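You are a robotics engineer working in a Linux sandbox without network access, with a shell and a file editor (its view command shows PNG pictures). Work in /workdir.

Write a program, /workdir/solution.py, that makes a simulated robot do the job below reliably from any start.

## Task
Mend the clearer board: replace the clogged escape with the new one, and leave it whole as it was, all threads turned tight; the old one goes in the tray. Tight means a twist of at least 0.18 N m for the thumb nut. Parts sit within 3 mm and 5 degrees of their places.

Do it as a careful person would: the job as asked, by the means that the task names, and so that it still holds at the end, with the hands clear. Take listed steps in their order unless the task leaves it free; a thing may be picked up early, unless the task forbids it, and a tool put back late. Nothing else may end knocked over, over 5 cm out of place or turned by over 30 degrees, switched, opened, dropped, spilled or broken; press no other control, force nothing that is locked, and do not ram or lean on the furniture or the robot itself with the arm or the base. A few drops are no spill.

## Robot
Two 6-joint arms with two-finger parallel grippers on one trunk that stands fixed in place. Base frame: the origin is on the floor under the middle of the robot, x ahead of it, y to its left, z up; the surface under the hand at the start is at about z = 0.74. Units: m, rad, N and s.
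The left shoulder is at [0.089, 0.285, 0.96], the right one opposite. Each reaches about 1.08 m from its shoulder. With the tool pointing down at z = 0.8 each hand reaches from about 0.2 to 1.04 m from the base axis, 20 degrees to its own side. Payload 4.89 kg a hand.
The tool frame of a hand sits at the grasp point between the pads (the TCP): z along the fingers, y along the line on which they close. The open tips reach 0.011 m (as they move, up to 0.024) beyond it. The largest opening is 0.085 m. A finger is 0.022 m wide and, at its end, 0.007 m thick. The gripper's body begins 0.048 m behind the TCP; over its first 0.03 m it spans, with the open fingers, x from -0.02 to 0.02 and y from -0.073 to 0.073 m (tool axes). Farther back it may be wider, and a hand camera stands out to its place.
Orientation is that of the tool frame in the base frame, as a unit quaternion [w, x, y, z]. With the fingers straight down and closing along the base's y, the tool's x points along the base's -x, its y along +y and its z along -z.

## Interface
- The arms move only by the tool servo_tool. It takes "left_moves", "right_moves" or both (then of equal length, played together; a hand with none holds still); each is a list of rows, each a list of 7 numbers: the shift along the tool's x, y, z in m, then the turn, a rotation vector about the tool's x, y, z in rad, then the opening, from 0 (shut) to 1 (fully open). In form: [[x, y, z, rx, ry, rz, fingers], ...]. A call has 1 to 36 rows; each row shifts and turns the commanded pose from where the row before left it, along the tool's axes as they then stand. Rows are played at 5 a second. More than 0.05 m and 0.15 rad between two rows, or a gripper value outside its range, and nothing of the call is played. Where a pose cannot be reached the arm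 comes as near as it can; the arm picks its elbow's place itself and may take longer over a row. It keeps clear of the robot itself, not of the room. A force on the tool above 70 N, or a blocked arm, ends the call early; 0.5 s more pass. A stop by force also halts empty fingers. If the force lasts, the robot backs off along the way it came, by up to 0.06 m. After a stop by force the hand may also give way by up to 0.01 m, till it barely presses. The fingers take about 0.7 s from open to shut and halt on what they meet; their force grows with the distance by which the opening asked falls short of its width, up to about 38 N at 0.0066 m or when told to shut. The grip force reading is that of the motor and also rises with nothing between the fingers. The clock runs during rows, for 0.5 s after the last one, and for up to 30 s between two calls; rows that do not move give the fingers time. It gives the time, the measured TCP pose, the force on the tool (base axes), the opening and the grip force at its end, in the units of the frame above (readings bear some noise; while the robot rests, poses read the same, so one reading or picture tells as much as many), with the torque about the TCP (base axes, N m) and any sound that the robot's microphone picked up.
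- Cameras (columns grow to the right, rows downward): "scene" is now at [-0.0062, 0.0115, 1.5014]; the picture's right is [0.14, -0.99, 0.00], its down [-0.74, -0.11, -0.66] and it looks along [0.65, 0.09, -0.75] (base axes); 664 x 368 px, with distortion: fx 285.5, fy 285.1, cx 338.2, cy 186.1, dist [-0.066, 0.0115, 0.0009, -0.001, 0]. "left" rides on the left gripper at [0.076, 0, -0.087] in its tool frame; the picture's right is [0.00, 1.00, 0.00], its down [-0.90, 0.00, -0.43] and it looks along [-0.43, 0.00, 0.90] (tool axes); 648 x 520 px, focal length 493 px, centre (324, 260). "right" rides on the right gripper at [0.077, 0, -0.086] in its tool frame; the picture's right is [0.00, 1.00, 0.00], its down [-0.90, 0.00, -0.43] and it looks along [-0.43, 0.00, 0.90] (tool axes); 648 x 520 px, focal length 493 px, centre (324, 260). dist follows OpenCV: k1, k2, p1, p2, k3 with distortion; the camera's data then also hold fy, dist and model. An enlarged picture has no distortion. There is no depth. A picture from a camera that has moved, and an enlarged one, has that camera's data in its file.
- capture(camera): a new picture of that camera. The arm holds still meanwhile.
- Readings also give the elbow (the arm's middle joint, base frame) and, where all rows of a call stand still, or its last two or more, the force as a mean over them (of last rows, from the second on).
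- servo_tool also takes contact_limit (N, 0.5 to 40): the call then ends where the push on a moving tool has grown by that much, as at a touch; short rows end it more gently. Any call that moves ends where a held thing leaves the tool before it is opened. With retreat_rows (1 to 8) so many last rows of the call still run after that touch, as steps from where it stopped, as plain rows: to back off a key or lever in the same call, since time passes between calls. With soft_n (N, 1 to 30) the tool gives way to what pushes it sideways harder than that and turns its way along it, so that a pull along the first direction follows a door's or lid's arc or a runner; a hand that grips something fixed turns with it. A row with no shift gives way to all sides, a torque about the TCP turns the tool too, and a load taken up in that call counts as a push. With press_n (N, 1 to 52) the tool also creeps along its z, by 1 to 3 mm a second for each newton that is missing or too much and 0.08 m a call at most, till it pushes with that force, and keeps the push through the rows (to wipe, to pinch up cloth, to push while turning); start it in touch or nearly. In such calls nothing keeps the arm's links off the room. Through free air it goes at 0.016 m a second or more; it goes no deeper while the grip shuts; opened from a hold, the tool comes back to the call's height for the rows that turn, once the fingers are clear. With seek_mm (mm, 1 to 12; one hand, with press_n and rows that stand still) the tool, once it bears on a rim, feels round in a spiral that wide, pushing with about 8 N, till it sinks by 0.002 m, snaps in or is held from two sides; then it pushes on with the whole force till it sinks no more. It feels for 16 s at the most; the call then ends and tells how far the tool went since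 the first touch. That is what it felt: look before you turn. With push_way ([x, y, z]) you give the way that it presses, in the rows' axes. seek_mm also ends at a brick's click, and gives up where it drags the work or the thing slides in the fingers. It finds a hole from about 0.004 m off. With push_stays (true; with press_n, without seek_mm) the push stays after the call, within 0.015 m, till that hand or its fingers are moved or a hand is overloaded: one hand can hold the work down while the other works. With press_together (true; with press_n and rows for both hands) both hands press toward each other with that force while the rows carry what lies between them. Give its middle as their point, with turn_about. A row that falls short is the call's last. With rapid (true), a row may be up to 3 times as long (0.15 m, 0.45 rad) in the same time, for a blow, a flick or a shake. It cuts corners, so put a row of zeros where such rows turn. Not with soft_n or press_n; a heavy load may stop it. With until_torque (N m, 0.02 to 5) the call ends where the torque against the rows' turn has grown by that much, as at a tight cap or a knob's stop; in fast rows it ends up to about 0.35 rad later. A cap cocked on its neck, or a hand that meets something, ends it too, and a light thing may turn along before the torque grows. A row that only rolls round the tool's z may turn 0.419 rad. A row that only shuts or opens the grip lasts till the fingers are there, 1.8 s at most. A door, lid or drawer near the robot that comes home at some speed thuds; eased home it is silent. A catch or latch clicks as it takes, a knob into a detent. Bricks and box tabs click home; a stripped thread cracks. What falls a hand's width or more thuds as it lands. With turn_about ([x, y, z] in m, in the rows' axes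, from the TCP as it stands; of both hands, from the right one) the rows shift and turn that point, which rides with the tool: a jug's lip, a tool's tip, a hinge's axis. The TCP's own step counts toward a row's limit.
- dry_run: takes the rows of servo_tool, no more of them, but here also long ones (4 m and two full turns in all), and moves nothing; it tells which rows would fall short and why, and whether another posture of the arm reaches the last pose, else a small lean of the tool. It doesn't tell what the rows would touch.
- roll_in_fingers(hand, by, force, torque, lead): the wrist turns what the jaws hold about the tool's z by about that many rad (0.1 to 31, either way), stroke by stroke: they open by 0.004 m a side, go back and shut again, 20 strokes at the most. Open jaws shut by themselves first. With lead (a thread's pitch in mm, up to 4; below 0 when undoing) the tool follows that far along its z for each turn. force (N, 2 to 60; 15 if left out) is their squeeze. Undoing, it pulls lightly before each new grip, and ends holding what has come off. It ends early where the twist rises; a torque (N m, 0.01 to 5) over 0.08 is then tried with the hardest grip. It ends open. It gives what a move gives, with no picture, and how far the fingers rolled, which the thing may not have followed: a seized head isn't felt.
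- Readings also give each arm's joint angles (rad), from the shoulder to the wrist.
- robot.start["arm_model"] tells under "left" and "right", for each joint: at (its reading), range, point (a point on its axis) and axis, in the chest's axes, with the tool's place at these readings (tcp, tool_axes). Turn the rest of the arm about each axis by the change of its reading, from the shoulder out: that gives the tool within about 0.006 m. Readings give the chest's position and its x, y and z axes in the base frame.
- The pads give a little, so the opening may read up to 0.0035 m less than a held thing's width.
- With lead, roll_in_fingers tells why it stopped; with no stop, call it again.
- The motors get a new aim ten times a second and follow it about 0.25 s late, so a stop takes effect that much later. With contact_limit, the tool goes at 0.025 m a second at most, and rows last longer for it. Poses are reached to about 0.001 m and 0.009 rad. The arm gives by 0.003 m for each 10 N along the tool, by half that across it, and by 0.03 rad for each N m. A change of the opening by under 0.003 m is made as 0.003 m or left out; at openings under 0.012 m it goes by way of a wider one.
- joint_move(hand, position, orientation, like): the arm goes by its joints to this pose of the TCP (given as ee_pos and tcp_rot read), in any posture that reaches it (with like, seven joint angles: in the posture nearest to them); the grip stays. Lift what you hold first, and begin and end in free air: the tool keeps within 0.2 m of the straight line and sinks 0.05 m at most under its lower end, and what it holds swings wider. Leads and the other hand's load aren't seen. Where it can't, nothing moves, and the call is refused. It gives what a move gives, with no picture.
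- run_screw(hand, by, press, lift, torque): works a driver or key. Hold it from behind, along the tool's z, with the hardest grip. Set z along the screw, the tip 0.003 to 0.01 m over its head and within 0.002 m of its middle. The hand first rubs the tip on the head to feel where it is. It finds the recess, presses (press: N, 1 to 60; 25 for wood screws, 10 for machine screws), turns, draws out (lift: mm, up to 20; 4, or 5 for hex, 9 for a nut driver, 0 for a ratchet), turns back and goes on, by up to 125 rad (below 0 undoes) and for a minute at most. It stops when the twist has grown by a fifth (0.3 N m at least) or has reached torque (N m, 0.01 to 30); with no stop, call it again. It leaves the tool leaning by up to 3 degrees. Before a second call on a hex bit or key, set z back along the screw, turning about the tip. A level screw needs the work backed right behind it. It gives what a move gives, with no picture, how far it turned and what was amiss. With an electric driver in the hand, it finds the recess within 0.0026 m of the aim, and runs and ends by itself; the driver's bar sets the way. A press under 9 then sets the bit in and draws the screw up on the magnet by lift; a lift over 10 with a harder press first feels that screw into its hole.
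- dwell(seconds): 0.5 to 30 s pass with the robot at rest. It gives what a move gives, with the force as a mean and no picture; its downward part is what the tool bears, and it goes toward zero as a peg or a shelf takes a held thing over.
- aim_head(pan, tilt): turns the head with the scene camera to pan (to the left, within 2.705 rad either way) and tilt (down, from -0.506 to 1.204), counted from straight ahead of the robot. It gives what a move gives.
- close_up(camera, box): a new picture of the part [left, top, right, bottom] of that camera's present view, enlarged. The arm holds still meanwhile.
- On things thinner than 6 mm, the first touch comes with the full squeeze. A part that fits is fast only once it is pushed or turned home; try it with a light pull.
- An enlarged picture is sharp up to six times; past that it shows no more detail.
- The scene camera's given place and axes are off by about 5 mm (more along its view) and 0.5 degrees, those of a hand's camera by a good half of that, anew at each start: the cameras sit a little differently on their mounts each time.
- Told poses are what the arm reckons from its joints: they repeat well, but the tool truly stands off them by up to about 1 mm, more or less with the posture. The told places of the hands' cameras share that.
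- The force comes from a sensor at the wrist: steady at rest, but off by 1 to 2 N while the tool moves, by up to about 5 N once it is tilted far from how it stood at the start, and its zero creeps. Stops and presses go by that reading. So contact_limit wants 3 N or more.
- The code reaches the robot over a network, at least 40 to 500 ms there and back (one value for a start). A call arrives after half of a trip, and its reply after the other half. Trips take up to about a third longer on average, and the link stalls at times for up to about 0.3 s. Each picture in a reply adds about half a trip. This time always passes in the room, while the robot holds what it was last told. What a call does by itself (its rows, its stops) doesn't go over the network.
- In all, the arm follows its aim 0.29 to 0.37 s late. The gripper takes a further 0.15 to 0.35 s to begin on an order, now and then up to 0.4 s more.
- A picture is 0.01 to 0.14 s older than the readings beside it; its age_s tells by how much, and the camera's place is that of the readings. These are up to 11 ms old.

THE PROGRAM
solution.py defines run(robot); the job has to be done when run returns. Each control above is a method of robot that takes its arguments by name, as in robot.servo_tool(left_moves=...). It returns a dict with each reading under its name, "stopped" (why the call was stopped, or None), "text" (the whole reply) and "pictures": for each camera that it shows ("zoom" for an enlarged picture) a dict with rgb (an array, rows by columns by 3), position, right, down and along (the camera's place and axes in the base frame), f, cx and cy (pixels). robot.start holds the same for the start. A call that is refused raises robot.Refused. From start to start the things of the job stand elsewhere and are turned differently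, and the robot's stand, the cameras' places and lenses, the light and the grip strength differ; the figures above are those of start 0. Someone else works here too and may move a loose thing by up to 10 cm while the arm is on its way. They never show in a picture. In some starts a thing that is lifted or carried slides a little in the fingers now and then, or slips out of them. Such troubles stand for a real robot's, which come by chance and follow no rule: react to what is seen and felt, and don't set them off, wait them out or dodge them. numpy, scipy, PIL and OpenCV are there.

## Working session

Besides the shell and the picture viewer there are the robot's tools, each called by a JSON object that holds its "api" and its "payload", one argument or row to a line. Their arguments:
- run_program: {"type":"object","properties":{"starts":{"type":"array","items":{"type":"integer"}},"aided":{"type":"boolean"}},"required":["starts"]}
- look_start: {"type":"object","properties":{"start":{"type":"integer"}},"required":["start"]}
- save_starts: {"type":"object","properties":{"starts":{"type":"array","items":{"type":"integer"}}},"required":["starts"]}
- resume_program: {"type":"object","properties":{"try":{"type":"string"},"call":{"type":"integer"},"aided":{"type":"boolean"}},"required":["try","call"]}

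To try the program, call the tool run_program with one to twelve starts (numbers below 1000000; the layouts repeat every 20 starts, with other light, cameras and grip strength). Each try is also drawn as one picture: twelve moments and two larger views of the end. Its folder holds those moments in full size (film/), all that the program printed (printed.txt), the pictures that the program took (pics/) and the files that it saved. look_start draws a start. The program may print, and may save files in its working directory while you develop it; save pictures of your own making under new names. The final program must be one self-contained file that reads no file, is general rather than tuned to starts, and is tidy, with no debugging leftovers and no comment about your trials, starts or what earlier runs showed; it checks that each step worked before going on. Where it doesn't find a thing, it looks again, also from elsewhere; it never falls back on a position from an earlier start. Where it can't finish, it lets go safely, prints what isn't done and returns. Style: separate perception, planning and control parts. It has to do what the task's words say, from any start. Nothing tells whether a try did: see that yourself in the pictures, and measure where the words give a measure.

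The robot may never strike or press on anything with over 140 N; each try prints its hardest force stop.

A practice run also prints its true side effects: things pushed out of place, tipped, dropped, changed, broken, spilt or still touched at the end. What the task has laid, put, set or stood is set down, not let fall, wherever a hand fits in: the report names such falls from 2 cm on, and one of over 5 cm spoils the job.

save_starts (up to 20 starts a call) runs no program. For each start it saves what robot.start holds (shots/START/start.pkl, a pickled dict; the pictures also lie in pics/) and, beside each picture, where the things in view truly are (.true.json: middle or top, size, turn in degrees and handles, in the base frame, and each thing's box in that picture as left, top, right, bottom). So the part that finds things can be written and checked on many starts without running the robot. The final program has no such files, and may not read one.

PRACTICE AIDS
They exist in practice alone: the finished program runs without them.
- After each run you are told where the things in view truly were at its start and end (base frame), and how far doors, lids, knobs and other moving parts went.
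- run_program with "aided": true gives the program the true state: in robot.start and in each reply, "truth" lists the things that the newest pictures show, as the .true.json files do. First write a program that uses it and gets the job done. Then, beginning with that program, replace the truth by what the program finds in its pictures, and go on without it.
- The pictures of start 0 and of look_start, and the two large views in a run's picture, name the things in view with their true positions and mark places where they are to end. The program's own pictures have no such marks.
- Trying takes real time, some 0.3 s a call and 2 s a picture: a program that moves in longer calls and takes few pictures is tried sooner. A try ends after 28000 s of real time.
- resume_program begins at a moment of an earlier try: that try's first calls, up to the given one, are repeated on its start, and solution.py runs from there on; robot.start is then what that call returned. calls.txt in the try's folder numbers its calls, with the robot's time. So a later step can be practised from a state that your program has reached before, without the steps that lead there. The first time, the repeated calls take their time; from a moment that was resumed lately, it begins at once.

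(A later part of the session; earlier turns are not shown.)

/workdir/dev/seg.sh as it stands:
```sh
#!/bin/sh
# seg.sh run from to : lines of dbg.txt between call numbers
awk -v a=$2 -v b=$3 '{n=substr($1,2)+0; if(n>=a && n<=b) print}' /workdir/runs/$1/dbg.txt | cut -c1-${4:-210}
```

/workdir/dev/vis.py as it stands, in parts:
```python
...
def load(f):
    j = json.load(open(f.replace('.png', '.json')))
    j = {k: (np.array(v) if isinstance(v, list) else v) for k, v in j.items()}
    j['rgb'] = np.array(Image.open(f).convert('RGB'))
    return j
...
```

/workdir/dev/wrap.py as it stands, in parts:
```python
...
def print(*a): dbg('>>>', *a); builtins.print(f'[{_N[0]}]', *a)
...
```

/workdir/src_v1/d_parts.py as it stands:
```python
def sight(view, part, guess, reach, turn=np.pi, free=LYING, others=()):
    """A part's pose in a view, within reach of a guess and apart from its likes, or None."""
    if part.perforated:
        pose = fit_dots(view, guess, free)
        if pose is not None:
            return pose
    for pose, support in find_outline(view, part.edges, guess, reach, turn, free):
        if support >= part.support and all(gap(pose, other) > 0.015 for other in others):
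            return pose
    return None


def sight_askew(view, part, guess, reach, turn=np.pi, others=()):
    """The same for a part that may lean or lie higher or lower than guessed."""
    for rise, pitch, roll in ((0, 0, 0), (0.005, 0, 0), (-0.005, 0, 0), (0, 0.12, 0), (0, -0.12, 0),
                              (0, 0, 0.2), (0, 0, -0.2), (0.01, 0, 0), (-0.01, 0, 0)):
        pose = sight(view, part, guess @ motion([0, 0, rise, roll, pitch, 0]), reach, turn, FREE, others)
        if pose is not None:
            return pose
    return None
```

```bash
cd /workdir && cat > dev/tight.py <<'EOF'
import sys, pickle, numpy as np
for run in sys.argv[1:]:
    L=[e for e in pickle.load(open(f'/workdir/runs/{run}/log.pkl','rb')) if e[1]=='servo_tool' and 'left_moves' in e[2]]
    seq=[];out=[]
    for n,_,kw,r in L:
        rows=np.array(kw['left_moves'])
        if len(rows)==1 and 0.03<rows[0,5]<0.1 and rows[0,6]==0: seq.append((n,r['left_ft_torque'][2],r['left_grasp_force']))
        elif seq: print(run,seq[0][0],'grip %.0f'%seq[0][2],' '.join('%2.0f'%(100*t) for _,t,_ in seq)); seq=[]
EOF
python3 dev/tight.py 015_start0 015_start3 015_start14 015_start1 015_start2 015_start4; dev/seg.sh 015_start4 186 239 190 | grep -v " rows  "; dev/seg.sh 015_start2 250 266 190 | grep -v " rows  "; grep -h "check_grasp\|lower" runs/015_start0/dbg.txt runs/015_start3/dbg.txt | cut -c1-120
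```

```text
015_start0 304 grip 38 13 14 13 16 30 33
015_start0 360 grip 38 11 24 29 34
015_start3 320 grip 38 19 15 10 14 24 23 30 35
015_start3 378 grip 38 12 20 25 26
015_start14 295 grip 40 14 22 23 31 34
015_start14 350 grip 40 11  5 23 34 38
015_start1 295 grip 40 21 26 32
015_start1 348 grip 40  0  8 26 29
015_start2 320 grip 39 13 20 20 26 36 38
015_start2 376 grip 39  7 12 16 15 22 29 33
015_start4 333 grip 35 11 14 14 17 24 28
015_start4 388 grip 35 17 17 35 35
[186] >>> putting the clogged escape in the tray
[189]    TRUE [('perfora', 0.556, 0.146, 0.762, -86.0, 0)]
[189]   sight tray (523.7 -333.4 772.0 | -14.9 tilt 0.0) -> (524.2 -325.6 772.0 | -14.2 tilt 0.0) [0.97]
[191]   sight clogged escape (622.7 39.2 770.0 | 94.0 tilt 0.0) -> (621.8 40.6 770.0 | 94.2 tilt 0.0) [0.7]
[194]    r t363 9 rows {'contact_limit': 4.0} [622.9  40.5 776.9] j7 -1.143 F [0.9, -0.2, 0.3] Tz 0.0 w 0.0664 0.1  
[197]    TRUE [('clogged', 0.623, 0.041, 0.799, -86.0, 0)]
[197]   sight clogged escape (621.8 40.6 807.1 | 94.2 tilt 0.0) -> (621.0 41.0 806.2 | 94.2 tilt 0.5) [0.67]
[197] check_grasp ('clogged escape', array([-0.1 ,  0.03,  1.15, -0.26, -0.23, -0.08]))
[202]    TRUE [('clogged', 0.525, -0.326, 0.786, 166.0, 1)]
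[202]   sight clogged escape (523.6 -325.3 796.7 | -14.2 tilt 0.2) -> (523.7 -325.5 793.2 | -14.2 tilt 0.4) [0.69]
[202] check_grasp ('clogged escape', array([-0.29, -0.03,  4.58,  0.07, -0.16, -0.02]))
[204]    r t382 29 rows {'contact_limit': 4.0} [ 525.5 -325.5  776.3] j7 0.162 F [0.6, 0.4, 0.2] Tz 0.02 w 0.052 22.9 stopped in row 21 (right hand): TOUCH 
[204] lower ('clogged escape', 4.9)
[204] >>> Setback: the tray's floor was not felt
[211]    r t399 31 rows {'contact_limit': 4.0} [587.6 -74.6 786.3] j7 -1.279 F [0.9, 0.2, 0.6] Tz 0.0 w 0.052 23.3 stopped in row 25 (right hand): TOUCH 
[211] lower ('clogged escape', 4.9)
[215]    TRUE [('clogged', 0.588, -0.074, 0.762, -86.0, 0)]
[215]   sight board (622.7 39.2 764.0 | 94.0 tilt 0.0) -> (621.4 40.6 764.0 | 94.2 tilt 0.0) [0.95]
[218]    TRUE [('tray', 0.526, -0.324, 0.756, -104.0, 0)]
[218]   sight tray (524.2 -325.6 772.0 | -14.2 tilt 0.0) -> (524.7 -325.7 772.0 | -14.1 tilt 0.0) [0.97]
[220]   sight clogged escape (585.8 -74.0 770.0 | 94.2 tilt 0.0) -> (585.8 -74.7 770.0 | 94.2 tilt 0.0) [0.71]
[223]    r t424 9 rows {'contact_limit': 4.0} [588.5 -75.2 776.7] j7 -1.281 F [0.1, -0.2, 0.1] Tz -0.01 w 0.0659 0.0  
[226]    TRUE [('clogged', 0.588, -0.074, 0.798, -86.0, 0)]
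[226]   sight clogged escape (585.3 -74.4 806.2 | 94.2 tilt 0.0) -> (586.4 -74.1 805.7 | 94.2 tilt 0.4) [0.65]
[226] check_grasp ('clogged escape', array([-0.49, -0.19,  0.59, -0.27, -0.28, -0.04]))
[231]    TRUE [('clogged', 0.526, -0.325, 0.786, 166.0, 0)]
[231]   sight clogged escape (524.4 -325.2 795.9 | -14.1 tilt 0.1) -> (524.9 -325.3 793.1 | -14.1 tilt 0.2) [0.69]
[231] check_grasp ('clogged escape', array([-1.  , -0.14,  3.4 , -0.08, -0.1 , -0.01]))
[233]    r t443 29 rows {'contact_limit': 4.0} [ 525.8 -325.   769.7] j7 0.161 F [0.7, 0.3, 0.2] Tz -0.02 w 0.052 23.7 stopped in row 26 (right hand): TOUCH 
[233] lower ('clogged escape', -0.5)
[237]    TRUE [('clogged', 0.526, -0.325, 0.752, 166.0, 0)]
[237]   sight clogged escape (525.0 -325.1 759.5 | -14.1 tilt 0.2) -> (524.6 -325.2 759.5 | -14.1 tilt 0.2) [0.83]
[239]   sight tray (524.7 -325.7 772.0 | -14.1 tilt 0.0) -> (522.6 -325.1 772.0 | -14.2 tilt 0.0) [0.98]
[239] >>> fitting the new escape
[252]   sight left nut (800.7 22.2 769.0 | -3.1 tilt 0.0) -> (800.0 22.5 769.0 | -3.1 tilt 0.0) [0.96]
[253]   find BORE_EDGES (800.0 22.5 769.0 | -3.1 tilt 0.0) [1.0, 1.0, 1.0, 1.0] (800.1 22.5 769.0 | -3.1 tilt 0.0)
[255]    l t472 9 rows {'contact_limit': 4.0} [798.4  21.5 781.3] j7 0.278 F [-0.1, -0.6, 0.2] Tz 0.02 w 0.0399 0.0  
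[261]    TRUE [('thumb n', 0.683, 0.006, 0.795, 28.0, 0)]
[261]   find STUD_EDGES (737.4 17.3 782.0 | 86.7 tilt 0.0) [1.0, 1.0, 1.0, 0.5] (737.4 16.7 782.0 | 86.7 tilt 0.0)
[261] find_studs (734.5 -33.2 754.0 | 86.7 tilt 0.0)
[262]   find BORE_EDGES (683.9 8.0 806.6 | 133.6 tilt 0.2) [0.7, 0.7, 0.7, 0.7] (686.1 6.0 806.6 | 133.6 tilt 0.2)
[262] >>> Setback: the left nut has slid in the fingers
[111] lower ('left nut', 1.4)
[168] lower ('right nut', 2.5)
[180] check_grasp ('cover', array([0.35, 0.15, 0.26, 0.17, 0.11, 0.14]))
[184] lower ('cover', -0.2)
[197] check_grasp ('clogged escape', array([ 0.3 , -0.05,  1.23, -0.3 , -0.39, -0.15]))
[202] check_grasp ('clogged escape', array([ 0.43, -0.03,  0.79, -0.42, -0.26, -0.08]))
[204] lower ('clogged escape', -0.4)
[219] check_grasp ('new escape', array([ 0.13,  0.02,  1.37, -0.04, -0.28,  0.2 ]))
[228] check_grasp ('new escape', array([ 0.06,  0.28,  1.51,  0.06, -0.35,  0.12]))
[230] lower ('new escape', -0.8)
[242] check_grasp ('cover', array([ 0.7 ,  0.06, -0.06,  0.21, -0.21,  0.21]))
[249] check_grasp ('cover', array([ 0.64,  0.07, -0.44,  0.19, -0.21,  0.15]))
[251] lower ('cover', 0.3)
[270] check_grasp ('left nut', array([-0.4 , -0.2 ,  0.48, -0.05,  0.34, -0.41]))
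[272] lower ('left nut', -4.1)
[326] check_grasp ('right nut', array([ 0.03,  0.07,  0.88, -0.03,  0.23,  0.16]))
[328] lower ('right nut', -4.2)
[125] lower ('left nut', 0.2)
[182] lower ('right nut', 0.0)
[194] check_grasp ('cover', array([ 0.29,  0.  , -0.6 ,  0.06, -0.1 ,  0.06]))
[198] lower ('cover', 0.2)
[213] check_grasp ('clogged escape', array([-1.03,  0.12,  0.39, -0.05,  0.1 ,  0.01]))
[218] check_grasp ('clogged escape', array([-0.58,  0.08,  0.38,  0.11, -0.06, -0.07]))
[220] lower ('clogged escape', -1.0)
[235] check_grasp ('new escape', array([ 0.77, -0.21,  0.59, -0.22, -0.62,  0.26]))
[244] check_grasp ('new escape', array([ 0.89,  0.09,  0.67, -0.41, -0.68,  0.17]))
[246] lower ('new escape', -0.9)
[258] check_grasp ('cover', array([ 0.28, -0.34,  0.09,  0.16, -0.06, -0.01]))
[265] check_grasp ('cover', array([ 0.2 ,  0.23,  0.3 ,  0.14, -0.05,  0.09]))
[267] lower ('cover', -0.4)
[286] check_grasp ('left nut', array([ 0.88, -0.23,  0.31, -0.  , -0.  ,  0.12]))
[288] lower ('left nut', -4.2)
[344] check_grasp ('right nut', array([ 0.41,  0.04, -0.79, -0.12, -0.11,  0.09]))
[346] lower ('right nut', -3.9)
```

View /workdir/runs/015_start4/film.png

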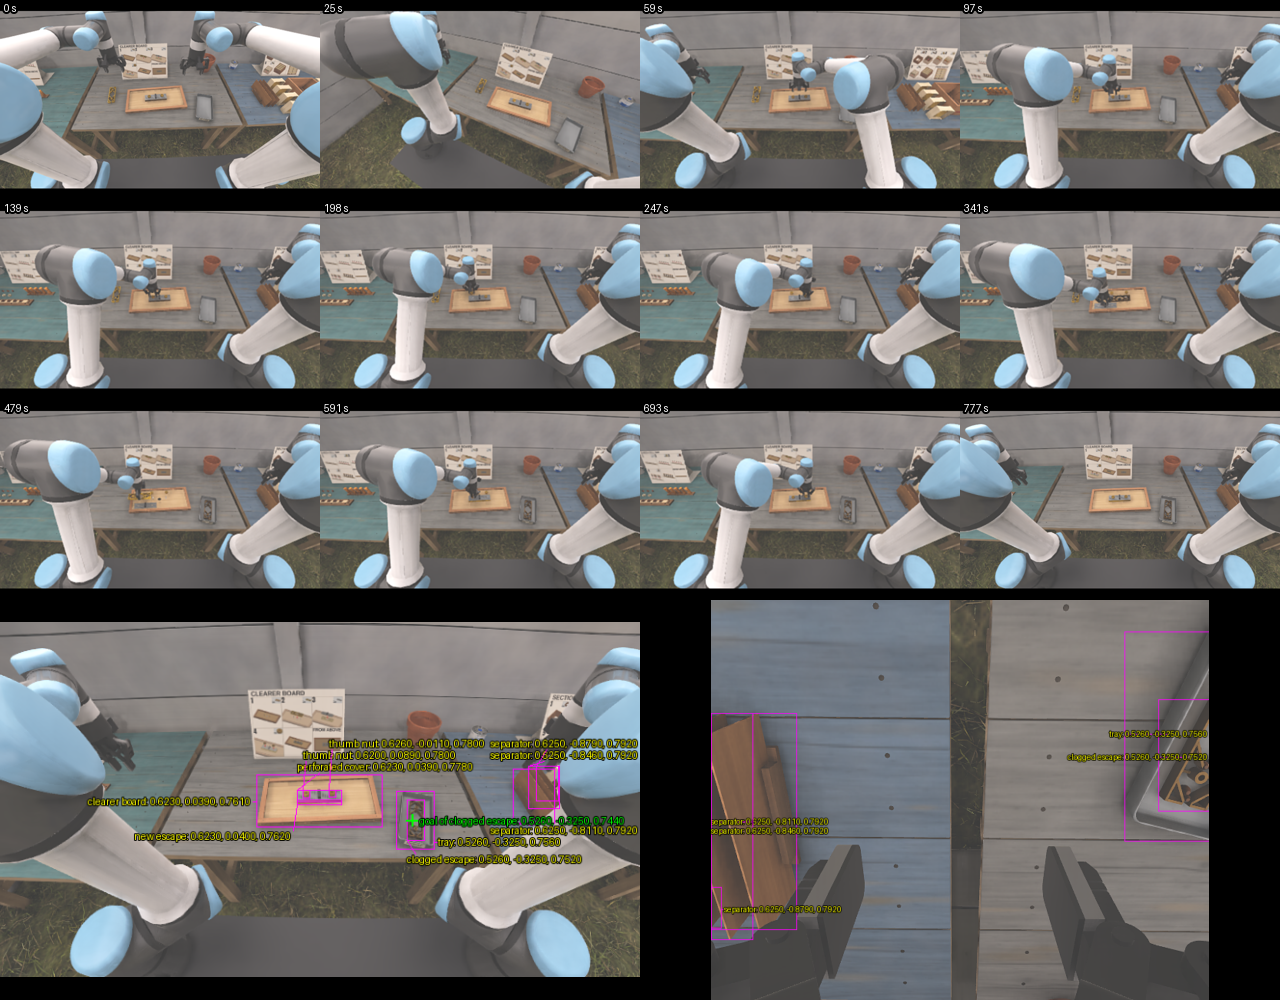

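```bash
cd /workdir && ls && wc -l src/*.py && cat dev/build.sh && cat src/a_head.py src/b_perception.py
```

```text
dev
pics
runs
shots
solution.py
src
src_v1
start0
   66 src/a_head.py
  206 src/b_perception.py
  103 src/c_dots.py
   27 src/d_parts.py
  143 src/e_planning.py
  220 src/f_control.py
  404 src/g_job.py
 1169 total
#!/bin/sh
cd /workdir; cat src/[a-y]_*.py > solution.py; [ "$1" = final ] || cat dev/wrap.py >> solution.py; python3 -c "exec(open('solution.py').read())" && wc -l solution.py
"""Mend the clearer board: swap its clogged escape for the new one.

The left hand undoes both thumb nuts and lays them and the cover on the board's
floor, the right hand sets the clogged escape down in the tray, and the left
hand then fits the new escape, the cover and the nuts and turns the nuts tight.

Poses are 4 x 4 matrices in the base frame. A part's own frame lies in the
middle of its top face, with x along its length and z up. Units: m, rad, N.
"""
import cv2
import numpy as np
from numpy.linalg import inv, norm
from scipy.optimize import least_squares
from scipy.spatial import cKDTree
from scipy.spatial.transform import Rotation

# ------------------------------------------------------------------ geometry


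def frame(x=0.0, y=0.0, z=0.0, yaw=0.0):
    """A level pose."""
    return motion([x, y, z, 0.0, 0.0, yaw])


def motion(step):
    """The pose given by a shift and a rotation vector."""
    pose = np.eye(4)
    pose[:3, :3] = Rotation.from_rotvec(step[3:]).as_matrix()
    pose[:3, 3] = step[:3]
    return pose


def step_of(pose):
    """The shift and the rotation vector of a pose."""
    return np.r_[pose[:3, 3], Rotation.from_matrix(pose[:3, :3]).as_rotvec()]


def apply(pose, points):
    return np.asarray(points) @ pose[:3, :3].T + pose[:3, 3]


def wrap(angle, period=2 * np.pi):
    return (angle + period / 2) % period - period / 2


def yaw_of(pose):
    return np.arctan2(-pose[0, 1], pose[1, 1])


def tilt_of(pose):
    return np.arccos(min(1.0, abs(pose[2, 2])))


def levelled(pose, z=None):
    return frame(*pose[:2, 3], pose[2, 3] if z is None else z, yaw_of(pose))


def raised(pose, by):
    return frame(z=by) @ pose


def gap(first, second):
    """The level distance between two poses."""
    return norm(first[:2, 3] - second[:2, 3])


# ---------------------------------------------------------------- perception


class View:
    """A picture with the pose and the lens of its camera."""

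    def __init__(self, picture, mount=np.eye(4)):
        axes = np.column_stack([picture[key] for key in ("right", "down", "along")])
        self.told = motion(np.r_[picture["position"], Rotation.from_matrix(axes).as_rotvec()])
        self.pose = self.told @ mount
        self.rgb = np.asarray(picture["rgb"], np.float32)
        self.size = np.array(self.rgb.shape[1::-1])
        self.focal = np.array([picture["f"], picture.get("fy") or picture["f"]])
        self.centre = np.array([picture["cx"], picture["cy"]]) - 0.5
        self.dist = picture.get("dist")

    def project(self, points, pose=None):
        """The pixels of points in the base frame."""
        local = apply(inv(self.pose if pose is None else pose), points)
        ray = np.clip(local[..., :2] / np.maximum(local[..., 2:], 1e-3), -3, 3)
        if self.dist is not None:
            k1, k2, p1, p2, k3 = self.dist
            x, y = ray[..., :1], ray[..., 1:]
            r2 = x * x + y * y
            ray = ray * (1 + r2 * (k1 + r2 * (k2 + r2 * k3)) + 2 * (p1 * y + p2 * x)) + r2 * [p2, p1]
        return ray * self.focal + self.centre

    def shows(self, pixels):
        return np.all((pixels > 2) & (pixels < self.size - 3), axis=-1)

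    def scale(self, point):
        """Pixels per metre at a point."""
        return self.focal[0] / max(apply(inv(self.pose), point)[2], 0.02)

    def smoothed(self, blur):
        return cv2.GaussianBlur(self.rgb, (0, 0), blur)


def sample(image, pixels):
    return cv2.remap(image, pixels.astype(np.float32), None, cv2.INTER_CUBIC, borderMode=cv2.BORDER_REPLICATE)


def gradients(image):
    return [cv2.Sobel(image, cv2.CV_32F, *axis, scale=1 / 8) for axis in ((1, 0), (0, 1))]


class Outline:
    """The edges of a thing as points with tangents, in the thing's own frame."""

    def __init__(self, lines, cell, slack, period):
        self.cell = cell        # the step of the coarse search
        self.slack = slack      # how far a true edge may lie off
        self.period = period    # the turn after which it looks the same; 0 if round
        points, tangents, groups = [], [], []
        for group, line in lines:
            line = np.asarray(line, float) / 1000
            for start, end in zip(line, line[1:]):
                length = norm(end - start)
                count = max(1, round(length / (2 * cell)))
                for share in (np.arange(count) + 0.5) / count:
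                    points.append(start + share * (end - start))
                    tangents.append((end - start) / length)
                    groups.append(group)
        self.points, self.tangents = (np.pad(v, ((0, 0), (0, 1))) for v in (points, tangents))
        self.groups = np.array(groups)
        self.radius = norm(self.points, axis=1).max()

    def template(self, yaw, cell):
        """The edges as a square of doubled normal directions."""
        half = int(self.radius / cell) + 2
        turn = frame(yaw=yaw)
        column, row = (np.round(apply(turn, self.points)[:, :2] / cell).astype(int) + half).T
        angle = 2 * np.arctan2(*apply(turn, self.tangents)[:, 1::-1].T)
        square = np.zeros((2 * half + 1, 2 * half + 1, 2), np.float32)
        np.add.at(square, (row, column), -np.c_[np.cos(angle), np.sin(angle)] / len(angle))
        return square


def arc(x, y, radius, start=0.0, end=2 * np.pi, sides=36):
    angles = np.linspace(start, end, sides + 1)
    return np.c_[x + radius * np.cos(angles), y + radius * np.sin(angles)]


def mirrored(*lines):
    """Lines of one quadrant, repeated in all four."""
    return [(group, np.asarray(line) * [sx, sy])
            for group, line in lines for sx in (1, -1) for sy in (1, -1)]


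BOARD_EDGES = Outline(mirrored((0, [(0, 115), (230, 115), (230, 0)]),
                               (1, [(0, 95), (210, 95), (210, 0)])), 0.003, 0.002, np.pi)
TRAY_EDGES = Outline(mirrored((0, [(0, 59), (104, 59)]), (1, [(114, 49), (114, 0)]),
                              (1, arc(104, 49, 10, 0, np.pi / 2, 2))), 0.002, 0.0015, np.pi)
ESCAPE_EDGES = Outline(mirrored((0, [(0, 26), (85, 26), (85, 4.5)]),
                                (0, [(0, 23), (14.2, 23)]), (0, [(20, 23), (58, 23)]),
                                (0, [(64, 23), (82, 23), (82, 7)]),
                                (1, [(14.2, 23), (36, 4.5)]), (1, [(18.9, 23), (40.1, 4.5)]),
                                (1, [(58.3, 23), (79.2, 4.5)]), (1, [(63, 23), (82, 6.3)]),
                                (2, arc(50, 0, 7.2, 0, np.pi, 12)),
                                (2, arc(50, 0, 3.6, 0, np.pi, 10))), 0.001, 0.0003, np.pi)
COVER_EDGES = Outline(mirrored((0, [(0, 26), (85, 26), (85, 0)]),
                               (1, arc(50, 0, 3.9, 0, np.pi, 10))), 0.001, 0.0003, np.pi)
NUT_EDGES = Outline([(0, arc(0, 0, 12.25)), (1, arc(0, 0, 3.35))], 0.0006, 0.00033, 0)
BORE_EDGES = Outline([(0, arc(0, 0, 3.35, sides=60))], 0.0002, 0.00016, 0)
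STUD_EDGES = Outline([(0, arc(0, 0, 2.0, sides=48))], 0.00012, 0.0001, 0)


def edge_field(flat, seen):
    """Per pixel, the doubled direction of the colour gradient, faded where it is no more than grain."""
    gx, gy = gradients(flat)
    xx, yy, xy = (gx * gx).sum(2), (gy * gy).sum(2), (gx * gy).sum(2)
    grain = np.median((xx + yy)[seen]) + 0.1
    return np.dstack([xx - yy, 2 * xy]) * (seen / (xx + yy + 3 * grain))[..., None].astype(np.float32)


def candidates(view, outline, plane, reach, turn, count, allowed=None):
    """Likely poses of an outline on a plane, within reach and turn of that plane's pose."""
    cell = max(outline.cell, 0.6 / view.scale(plane[:3, 3]))
    side = int(outline.radius / cell) + 2
    half = int(reach / cell) + side
    x, y = np.meshgrid(*[np.arange(-half, half + 1) * cell] * 2)
    points = apply(plane, np.dstack([x, y, 0 * x]))
    pixels = view.project(points)
    seen = view.shows(pixels)
    if not seen.any():
        return []
    flat = sample(view.smoothed(max(0.5, 0.5 * cell * view.scale(plane[:3, 3]))), pixels)
    field = cv2.GaussianBlur(edge_field(flat, seen), (0, 0), 0.7)
    turn = min(turn, outline.period / 2)
    yaws = np.linspace(-turn, turn, 2 * int(turn * outline.radius / (2 * cell)) + 1)
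    scores = np.array([cv2.matchTemplate(field, outline.template(yaw, cell), cv2.TM_CCORR) for yaw in yaws])
    best, found = scores.max(0), []
    if allowed is not None:
        best *= allowed(points[side:-side, side:-side])
    while len(found) < count and best.max() > 0.1:
        row, column = np.unravel_index(best.argmax(), best.shape)
        spot = np.array([column, row]) + side - half
        found.append(plane @ frame(*spot * cell, 0, yaws[scores[:, row, column].argmax()]))
        cv2.circle(best, (int(column), int(row)), max(3, int(reach / cell / 15)), 0, -1)
    return found


class EdgeProbe:
    """Looks across an outline's points for edges, in units of the outline's slack."""

    def __init__(self, view, outline, pose):
        self.view, self.outline = view, outline
        self.unit = max(1.0, outline.slack * view.scale(pose[:3, 3]))
        self.image = view.smoothed(0.55 * self.unit)
        self.grain = self.unit * np.median(norm(np.dstack(gradients(self.image))[::3, ::3], axis=2))

    def __call__(self, pose, span):
        """Per point: its pixel, its normal, the way to the likeliest edge, and whether there is one."""
        points = self.outline.points
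        pixels = self.view.project(apply(pose, points))
        along = self.view.project(apply(pose, points + 1e-4 * self.outline.tangents)) - pixels
        along *= self.unit / (norm(along, axis=1, keepdims=True) + 1e-9)
        normal = along[:, ::-1] * [1, -1]
        ways = np.arange(-span - 1, span + 1.01, 0.5)
        line = pixels[:, None] + ways[:, None] * normal[:, None]
        before, middle, after = (sample(self.image, line + shift * along[:, None]) for shift in (-1, 0, 1))
        profile = (before + middle + after) / 3
        slope = norm(profile[:, 2:] - profile[:, :-2], axis=2)
        low, peak, high, ways = slope[:, :-2], slope[:, 1:-1], slope[:, 2:], ways[2:-2]
        sideways = norm(after - before, axis=2)[:, 2:-2] / 2
        is_edge = (peak >= low) & (peak > high) & (peak > 1.6 * self.grain + 0.3) & (peak > 1.5 * sideways)
        strength = is_edge * np.sqrt(peak) * np.exp(-(ways / span) ** 2)
        pick = np.arange(len(pixels)), strength.argmax(1)
        bend = np.maximum(2 * peak[pick] - low[pick] - high[pick], 1e-9)
        way = ways[pick[1]] + 0.25 * (high[pick] - low[pick]) / bend
        return pixels, normal, way, (strength[pick] > 0) & self.view.shows(pixels)


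LYING, LEVEL, FREE = (0, 1, 5), (0, 1, 2, 5), (0, 1, 2, 3, 4, 5)


def fit_outline(view, outline, pose, free=LYING):
    """Pull an outline onto the picture's edges. Gives its pose and the share of it that is borne out."""
    axes = np.diag([1, 1, 1, *[1 / outline.radius] * 3])[[k for k in free if outline.period or k != 5]]
    axes *= outline.slack
    probe = EdgeProbe(view, outline, pose)
    for span in (5, 5, 4, 3, 2, 2):
        pixels, normal, way, found = probe(pose, span)
        if found.sum() < 12:
            return pose, 0.0
        points, pixels, normal, way = outline.points[found], pixels[found], normal[found], way[found]

        def misfit(values):
            shift = view.project(apply(pose @ motion(values @ axes), points)) - pixels
            return np.r_[(shift * normal).sum(1) / probe.unit ** 2 - way, 0.1 * values]

        fit = least_squares(misfit, np.zeros(len(axes)), loss="cauchy", f_scale=span / 4, max_nfev=10)
        pose = pose @ motion(fit.x @ axes)
    pixels, _, way, found = probe(pose, 1.5)
    borne, shown = found & (np.abs(way) < 1), view.shows(pixels)
    return pose, min(borne[group].sum() / max(shown[group].sum(), 0.6 * group.sum())
                     for group in (outline.groups == g for g in set(outline.groups)))


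def find_outline(view, outline, plane, reach, turn=np.pi, free=LYING, count=4, allowed=None):
    """The fits of an outline near a pose, the best first."""
    fits = [fit_outline(view, outline, pose, free)
            for pose in candidates(view, outline, plane, reach, turn, count, allowed)]
    return sorted(fits, key=lambda fit: -fit[1])
```

```bash
cd /workdir && cat src/c_dots.py src/d_parts.py src/e_planning.py
```

```text
def dark_spots(rgb, radius):
    """The middles of small, round, dark spots of about that radius, in pixels."""
    grey = np.log(rgb.mean(2) + 8)
    blob = cv2.GaussianBlur(grey, (0, 0), 1.06 * radius) - cv2.GaussianBlur(grey, (0, 0), 0.62 * radius)
    peak = (blob == cv2.dilate(blob, np.ones((5, 5), np.uint8))) & (blob > 0.035)
    rim = int(radius) + 2
    peak[:rim] = peak[-rim:] = peak[:, :rim] = peak[:, -rim:] = False
    v, u = np.nonzero(peak)
    gu, gv = (blob[v, u + 1] - blob[v, u - 1]) / 2, (blob[v + 1, u] - blob[v - 1, u]) / 2
    uu = blob[v, u + 1] + blob[v, u - 1] - 2 * blob[v, u]
    vv = blob[v + 1, u] + blob[v - 1, u] - 2 * blob[v, u]
    uv = (blob[v + 1, u + 1] + blob[v - 1, u - 1] - blob[v + 1, u - 1] - blob[v - 1, u + 1]) / 4
    det = uu * vv - uv ** 2
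    round_ = det > 0.17 * (uu + vv) ** 2
    det = np.where(round_, det, 1)
    return np.c_[u - (vv * gu - uv * gv) / det, v - (uu * gv - uv * gu) / det][round_]


def square_grid(spots):
    """The largest square grid among the spots: whole-numbered cells and their pixels."""
    best = np.zeros((0, 2), int), np.zeros((0, 2))
    if len(spots) < 30:
        return best
    near = spots[cKDTree(spots).query(spots, 5)[1][:, 1:]] - spots[:, None]
    near = np.take_along_axis(near, np.argsort(np.arctan2(near[..., 1], near[..., 0]))[..., None], 1)
    a, b = (near[:, 0] - near[:, 2]) / 2, (near[:, 1] - near[:, 3]) / 2
    area = a[:, 0] * b[:, 1] - a[:, 1] * b[:, 0]
    skew = norm(near[:, 0] + near[:, 2], axis=1) + norm(near[:, 1] + near[:, 3], axis=1)
    seeds = np.argsort(skew / np.sqrt(np.maximum(area, 1e-6)))[:8]
    for seed in seeds[area[seeds] > 9]:
        to_grid = inv(np.r_[np.c_[a[seed], b[seed], spots[seed]], [[0, 0, 1]]])
        for reach, slack in ((2.3, 0.2), (4, 0.2), (7, 0.2), (12, 0.2), (20, 0.2), (40, 0.12), (40, 0.12)):
            cells = cv2.perspectiveTransform(spots[None], to_grid)[0]
            fits = (np.abs(cells - np.round(cells)).max(1) < slack) & (norm(cells, axis=1) < reach)
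            to_grid = cv2.findHomography(spots[fits], np.round(cells[fits]))[0] if fits.sum() >= 8 else None
            if to_grid is None:
                break
        else:
            if fits.sum() > len(best[0]):
                best = np.round(cells[fits]).astype(int), spots[fits]
    return best


def perforated(cells):
    """Which cells of the cover's 5 mm grid hold a perforation."""
    i, j = np.abs(cells).T
    return (i >= 2) & (i <= 16) & (j <= 4) & ~((np.abs(i - 10) <= 1) & (j <= 1))


def cover_dots(view, guess):
    """The cover's perforations as points in its own frame and as pixels, or None."""
    cells, pixels = square_grid(dark_spots(view.rgb, 0.00125 * view.scale(guess[:3, 3])))
    options = [grid + [i, j] for grid in (cells * [1, -1], cells[:, ::-1])
               for i in range(-16, 17) for j in range(-4, 5)]
    counts = np.array([perforated(option).sum() for option in options])
    if counts.max() < 70 or np.sort(counts)[-2] > counts.max() - 3:
        return None
    cells = options[counts.argmax()]
    points, pixels = np.pad(0.005 * cells, ((0, 0), (0, 1)))[perforated(cells)], pixels[perforated(cells)]
    expected = view.project(apply(guess, points))
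    if ((expected - expected.mean(0)) * (pixels - pixels.mean(0))).sum() < 0:
        points = -points
    return points, pixels


def fit_dots(view, guess, free=FREE):
    """The cover's pose from its perforations, or None."""
    dots = cover_dots(view, guess)
    if dots is None:
        return None
    pose = guess
    for axes in (LYING, free):
        spread = np.eye(6)[list(axes)]
        fit = least_squares(lambda v: (view.project(apply(pose @ motion(v @ spread), dots[0])) - dots[1]).ravel(),
                            np.zeros(len(axes)), loss="soft_l1", f_scale=0.5)
        pose = pose @ motion(fit.x @ spread)
    return pose if np.median(np.abs(fit.fun)) < 1.0 else None


def fit_offset(tools, views):
    """The fixed shift in the base frame between a camera's told places and its tool's."""
    rows = np.concatenate([np.c_[np.eye(3), view.told[:3, :3]] for view in views])
    gaps = np.concatenate([(view.told - tool)[:3, 3] for tool, view in zip(tools, views)])
    return np.linalg.lstsq(rows, gaps, rcond=None)[0][:3]


def fit_mount(sightings, cover):
    """How a hand's camera really sits, and the cover's pose, from several views of its perforations."""
    doubt = np.array([0.003] * 3 + [0.005] * 3 + [0.05, 0.05, 0.002, 0.3])

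    def unpack(values):
        values = values * doubt
        return motion(values[:6]), cover @ frame(*values[6:])

    def misfit(values):
        mount, pose = unpack(values)
        return np.concatenate([(view.project(apply(pose, points), view.told @ mount) - pixels).ravel()
                               for view, points, pixels in sightings] + [values])

    fit = least_squares(misfit, np.zeros(10), loss="soft_l1", f_scale=1.0)
    return *unpack(fit.x), np.sqrt(np.mean(fit.fun[:-10] ** 2))


def sight(view, thing, guesses, reach, turn=np.pi, free=LYING, others=()):
    """A thing's best-supported pose near any of the guesses and apart from its likes, or None."""
    best, most = None, thing.support
    for guess in guesses:
        dotted = fit_dots(view, guess, free) if thing.edges is COVER_EDGES else None
        if dotted is not None:
            return dotted
        for pose, support in find_outline(view, thing.edges, guess, reach, turn, free):
            if support >= most and all(gap(pose, other) > 0.015 for other in others):
                best, most = pose, support
        if most > thing.support + 0.15:
            break
    return best


def leanings(pose):
    """A pose, and the same leaning to its four sides."""
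    return [pose @ motion([0, 0, 0, roll, pitch, 0])
            for roll, pitch in ((0, 0), (0, 0.12), (0, -0.12), (0.2, 0), (-0.2, 0))]


def find_circle(view, outline, guess, reach):
    """The middle of a bore or of a stud's tip in an enlarged view, or None."""
    fits = find_outline(view, outline, guess, reach)
    return fits[0][0] if fits and fits[0][1] > 0.6 else None


# ------------------------------------------------------------------ planning

TABLE = 0.74
FLOOR = TABLE + 0.014           # the board's floor, on which the escape lies
FRAME_TOP = FLOOR + 0.010
COVER_TOP = FLOOR + 0.018
STUD_TOP = FLOOR + 0.028
TRAY_FLOOR = TABLE + 0.004
TRAY_RIM = TABLE + 0.032
OVER_STUDS = STUD_TOP + 0.009   # the underside of a carried part: clear, yet low enough for a slip
OVER_RIMS = TRAY_RIM + 0.008
HOVER = 0.84                    # the empty hand passes over all that lies on the board
CRUISE = 1.05                   # ... and over all that stands on the table
SURFACES = (FLOOR, COVER_TOP, TABLE, STUD_TOP - 0.003, FRAME_TOP, TABLE + 0.006)
THREAD_START = STUD_TOP - 0.004
STUD_SPAN = 0.1
LEAD = 0.001 / (2 * np.pi)      # the thread's advance per radian
DOWN = np.diag([-1.0, 1.0, -1.0, 1.0])


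class Thing:
    """Something to be found: its edges, how much of them must show, and where it was last seen."""

    def __init__(self, name, edges, support, height):
        self.name, self.edges, self.support, self.height = name, edges, support, height
        self.round = not edges.period
        self.pose = None
        self.fallen = False

    def stances(self, pose):
        """The poses to try for it where it is not known how it lies."""
        return [levelled(pose, TABLE + self.height)]


class Part(Thing):
    """A thing to be handled, with the way to grasp it and its place of rest on the board."""

    def __init__(self, name, edges, support, height, width, squeeze, grasp, rest, sight_line):
        super().__init__(name, edges, support, height)
        self.width, self.squeeze = width, squeeze
        self.nominal = self.grasp = grasp @ DOWN    # the tool's pose in the part's frame
        self.rest = raised(rest, height)            # its pose in the board's frame when laid aside
        self.sight_line = sight_line                # how far ahead and aside it is held to show a stud
        self.threaded = self.round

    def stances(self, pose):
        level = [levelled(pose, surface + self.height) for surface in SURFACES]
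        return level if self.round else [lean for leans in zip(*map(leanings, level)) for lean in leans]


def make_escape(name, support):
    return Part(name, ESCAPE_EDGES, support, height=0.016, width=0.052, squeeze=0.047,
                grasp=frame(z=0.007), rest=frame(-0.11, 0.045), sight_line=(0.01, 0))


def make_cover():
    return Part("cover", COVER_EDGES, 0.7, height=0.002, width=0.012, squeeze=0.0,
                grasp=frame(z=0.027, yaw=np.pi / 2), rest=frame(0.11, 0.06), sight_line=(0.035, 0))


def make_nut(name, along):
    return Part(name, NUT_EDGES, 0.55, height=0.015, width=0.0255, squeeze=0.0,
                grasp=frame(z=0.012), rest=frame(along, -0.062), sight_line=(0.03, 0.045))


def turned_for(part, pose, heading):
    """Among a symmetric part's equal poses, the one whose grasp points nearest to a heading."""
    turn = heading - yaw_of(pose @ part.grasp)
    return pose @ frame(yaw=turn if part.round else turn - wrap(turn, np.pi))


def viewpoint(thing, target, height, heading):
    """The tool's pose that shows a target clear of the fingers; from aside for a nut, which mirrors them."""
    return frame(*target[:3, 3], heading) @ frame(0.045 - 0.36 * height, 0.05 * thing.round, height) @ DOWN


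def calibration_poses(cover, heading):
    """Views of the cover that shift, turn and lean enough to tell how a camera is mounted."""
    middle = frame(*cover[:3, 3], heading)
    steps = ([0, 0.06, 0.15, 0, 0, 0], [0, -0.06, 0.15, 0, 0, 0], [0, 0, 0.08, 0, 0, 1.2],
             [0, 0, 0.08, 0, 0, -1.2], [0, -0.027, 0.075, 0.35, 0, 0], [0, 0.027, 0.075, -0.35, 0, 0],
             [-0.027, 0, 0.075, 0, -0.35, 0], [0.02, 0, 0.06, 0, 0, 0])
    return [middle @ motion(step) @ DOWN for step in steps]


def empty_route(start, target, shoulder):
    """Up, across and down; a long way leads over everything, within the arm's reach."""
    height = max(start[2, 3], target[2, 3], CRUISE if gap(start, target) > 0.25 else HOVER)
    route = [raised(pose, height - pose[2, 3]) for pose in (start, target)]
    for pose in route if height >= CRUISE else ():
        out = pose[:2, 3] - shoulder
        pose[:2, 3] = shoulder + out * min(1.0, 0.85 / norm(out))
    return route + [target]


def studs_of(board):
    return [board @ frame(along, 0, STUD_TOP - FLOOR) for along in (STUD_SPAN / 2, -STUD_SPAN / 2)]


def board_from(left_stud, right_stud):
    """The board's pose: the middle of its floor, with x toward the left stud."""
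    a, b = left_stud[:2, 3], right_stud[:2, 3]
    return frame(*(a + b) / 2, FLOOR, np.arctan2(*(a - b)[::-1]))


def board_like(pose):
    """The board's pose from that of something that lies along it, about its middle."""
    return frame(*pose[:2, 3], FLOOR, np.pi / 2 + wrap(yaw_of(pose) - np.pi / 2, np.pi))


def within(pose, points, half_length, half_width):
    """Which points lie over a rectangle round a pose."""
    return np.all(np.abs(apply(inv(pose), points)[..., :2]) < [half_length, half_width], axis=-1)


def on_board(board, pose):
    return within(board, pose[:3, 3], 0.21, 0.095)


def in_tray(tray, escape):
    corners = apply(escape, [[x, y, 0] for x in (0.085, -0.085) for y in (0.026, -0.026)])
    return within(tray, corners, 0.112, 0.057).all() and corners[:, 2].max() < TRAY_RIM - 0.005


def clearance(board, pose):
    """How high the underside of a carried part passes over a place."""
    return OVER_STUDS if on_board(board, pose) else OVER_RIMS


def loaded_route(board, part, start, target):
    """A carried part's poses from over its start to over its target; it leaves and enters by the board's ends."""
    def over(pose):
        return levelled(pose, clearance(board, pose) + part.height)

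    if on_board(board, start) == on_board(board, target):
        return [over(start), over(target)]
    inner, outer = (start, target) if on_board(board, start) else (target, start)
    side = np.sign((inv(board) @ outer)[0, 3])
    gates = [frame(*(board @ frame(side * along))[:3, 3], yaw_of(inner)) for along in (0.15, 0.3)]
    route = [over(pose) for pose in (inner, *gates, outer)]
    return route if inner is start else route[::-1]
```

```bash
cd /workdir && cat src/f_control.py
```

```text
# ------------------------------------------------------------------- control


class Setback(Exception):
    """A step went wrong in a way that another attempt may put right."""


class Unfinished(Exception):
    """The job cannot be completed."""


def zoomed(robot, camera, view, point, half):
    """An enlarged picture that reaches half to either side of a point."""
    wide = np.clip(half * view.scale(point), view.size[0] / 12, view.size[0] / 2)
    corner = wide * view.size / view.size[0]
    middle = np.clip(view.project(point), corner, view.size - corner)
    box = [int(round(v)) for v in (*(middle - corner), *(middle + corner))]
    return robot.close_up(camera=camera, box=box)["pictures"]["zoom"]


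class Head:
    """The scene camera."""

    def __init__(self, robot):
        self.robot = robot

    def search(self, thing, others=(), allowed=None):
        """The likeliest rough pose of a thing anywhere on the table."""
        best, most = None, 0.45
        for pan in (0.0, -0.45, 0.45):
            self.robot.aim_head(pan=pan, tilt=0.88)
            whole = View(self.robot.capture(camera="scene")["pictures"]["scene"])
            table = frame(0.6, 0, TABLE + thing.height)
            tried = list(others)
            for rough, support in find_outline(whole, thing.edges, table, 0.65, count=8, allowed=allowed):
                if support < 0.3 or any(gap(rough, other) < 0.04 for other in tried):
                    continue
                tried.append(rough)
                near = View(zoomed(self.robot, "scene", whole, rough[:3, 3], 2.2 * thing.edges.radius))
                for pose, support in find_outline(near, thing.edges, rough, 0.05, allowed=allowed):
                    if support > most:
                        best, most = pose, support
                if most > 0.8:
                    return best
        if best is None:
            raise Unfinished(f"the {thing.name} is nowhere to be seen")
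        return best


class Hand:
    """One arm with its gripper and camera."""

    FULL = 0.085
    SWING = 2.85    # how far the wrist is turned either way

    def __init__(self, robot, side):
        self.robot, self.side = robot, side
        self.sign = 1 if side == "left" else -1
        self.mount = np.eye(4)      # the camera's true pose in its told one
        self.level = np.zeros(3)    # added to the camera's told places
        self.offset = np.zeros(3)   # added to the tool's told places
        self.load = None
        self.idle = np.zeros(2)     # the upward force and the twist that the empty hand reads
        self.read(robot.start)
        self.aim, self.opening = self.pose, min(self.width, self.FULL)
        self.picture = robot.start["pictures"][side]
        self.camera = inv(self.pose) @ View(self.picture).told
        self.shoulder = np.array(robot.start["arm_model"][side]["point"][0][:2])
        self.home = frame(0.5, 0.6 * self.sign, CRUISE) @ DOWN

    def read(self, reply):
        w, x, y, z = reply[self.side + "_tcp_rot"]
        told = motion(np.r_[reply[self.side + "_ee_pos"], Rotation.from_quat([x, y, z, w]).as_rotvec()])
        self.pose = frame(*self.offset) @ told
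        self.width = reply[self.side + "_grip_width"]
        self.strain = np.array([reply[self.side + "_ft_force"][2], reply[self.side + "_ft_torque"][2]])
        joints = self.sign * np.array(reply[self.side + "_joint angles"])
        self.wound = joints[-1]     # grows as the tool turns anticlockwise, seen from above
        self.bearing = joints[0]

    @property
    def heading(self):
        """The tool's yaw, counted on past half a turn."""
        rough = self.wound - self.bearing
        return rough + wrap(yaw_of(self.aim) - rough)

    @property
    def pull(self):
        return self.idle[0] - self.strain[0]

    @property
    def twist(self):
        return self.strain[1] - self.idle[1]

    def adjust(self, mount, offset, rise):
        """Take on a calibration, so that the tool's and the camera's places agree with each other and the table."""
        shift = frame(*offset + [0, 0, rise])
        self.mount = mount
        self.level[2] += rise
        self.offset += shift[:3, 3]
        self.pose, self.aim = shift @ self.pose, shift @ self.aim

    def play(self, steps, **options):
        """Play steps of the tool. Tells whether they were cut short."""
        for first in range(0, len(steps), 36):
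            part = steps[first:first + 36]
            rows = [[*map(float, step), self.opening / self.FULL] for step in part]
            reply = self.robot.servo_tool(**{self.side + "_moves": rows}, **options)
            self.read(reply)
            if reply["stopped"] or "press_n" in options:
                self.aim = self.pose
                return bool(reply["stopped"])
            for step in part:
                self.aim = self.aim @ motion(step)
        return False

    def steps_through(self, poses, pace, turn):
        """Steps in straight lines through poses; the tool never turns by way of the back."""
        steps, start, heading = [], self.aim, self.heading
        for end in poses:
            swing = yaw_of(end) - heading
            upright = frame(yaw=-heading) @ start
            lean = step_of(inv(upright) @ frame(yaw=-yaw_of(end)) @ end)[3:]
            shift = end[:3, 3] - start[:3, 3]
            count = int(max(norm(shift) / pace, (abs(swing) + norm(lean)) / turn)) + 1
            origin = start[:3, 3]
            for share in np.arange(1, count + 1) / count:
                pose = frame(yaw=heading + share * swing) @ upright @ motion(np.r_[0, 0, 0, share * lean])
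                pose[:3, 3] = origin + share * shift
                steps.append(step_of(inv(start) @ pose))
                start = pose
            steps.append(np.zeros(6))
            heading += swing
        return steps

    def move(self, *poses, pace=0.045, exact=True):
        """Go through poses in free air."""
        stopped = self.play(self.steps_through(poses, pace, 0.14))
        self.check_load()
        miss = step_of(inv(self.aim) @ self.pose)
        small = norm(miss[:3]) < 0.002 and norm(miss[3:]) < 0.02
        self.aim = self.aim @ motion(0.3 * miss) if small else self.pose
        if stopped or (exact and norm(self.pose[:3, 3] - poses[-1][:3, 3]) > 0.01):
            raise Setback(f"the {self.side} hand did not get where it was sent")

    def travel(self, target, exact=True):
        self.move(*empty_route(self.aim, target, self.shoulder), exact=exact)

    def go_home(self):
        if norm(self.pose[:3, 3] - self.home[:3, 3]) > 0.02:
            self.play(self.steps_through(empty_route(self.aim, self.home, self.shoulder), 0.045, 0.14))

    def rise(self, by):
        self.move(raised(self.aim, by), pace=0.01)

    def feel_to(self, target, limit=4.0, pace=0.002):
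        """Go slowly toward a pose. Tells whether something was touched on the way."""
        touched = self.play(self.steps_through([target], pace, 0.05), contact_limit=limit)
        self.check_load()
        return touched

    def roll(self, angle, lead=0.0, pace=0.41, **options):
        """Turn about the tool's axis, anticlockwise from above, rising by lead for each radian."""
        count = int(abs(angle) / pace) + 1
        stopped = self.play([np.array([0, 0, -lead, 0, 0, -1]) * angle / count] * count, **options)
        self.check_load()
        return stopped

    def nudge(self, up):
        """A short step up or down, and time to settle."""
        self.play([np.array([0, 0, -up, 0, 0, 0])] + [np.zeros(6)] * 2)
        self.check_load()

    def wind(self, wound, height):
        """Turn the empty hand's wrist to an angle, and set its height anew."""
        angle = wound - self.wound
        count = int(abs(angle) / 0.41) + 1
        self.play([np.array([0, 0, self.pose[2, 3] - height, 0, 0, -angle]) / count] * count)
        self.aim = self.pose

    def set_fingers(self, opening):
        if opening != self.opening:
            self.opening = opening
            self.play([np.zeros(6)])

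    def close_on(self, part):
        self.idle = self.strain
        self.set_fingers(part.squeeze)
        self.load = part
        self.check_load()

    def let_go(self):
        part, self.load = self.load, None
        self.set_fingers(min(max(part.width, self.width) + 0.012, self.FULL))

    def put_down(self):
        """Lower what is held until it bears, wherever that is, and let go."""
        if self.width > self.opening + 0.002:
            self.play(self.steps_through([raised(self.aim, -0.06)], 0.002, 0.05), contact_limit=4.0)
        self.let_go()

    def check_load(self):
        part = self.load
        if part is not None and abs(self.width - part.width) > 0.003:
            if not part.threaded:
                part.pose, part.fallen = self.pose @ inv(part.grasp), True
            self.put_down()
            raise Setback(f"the {part.name} is not between the fingers as it should be")

    def look(self, point=None, half=None):
        """A view from the hand's camera, enlarged round a point if one is given."""
        if point is None:
            picture = self.robot.capture(camera=self.side)["pictures"][self.side]
        else:
            expected = View(self.picture)
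            expected.pose = self.pose @ self.camera @ self.mount
            picture = zoomed(self.robot, self.side, expected, point, half)
        return View({**picture, "position": picture["position"] + self.level}, self.mount)
```

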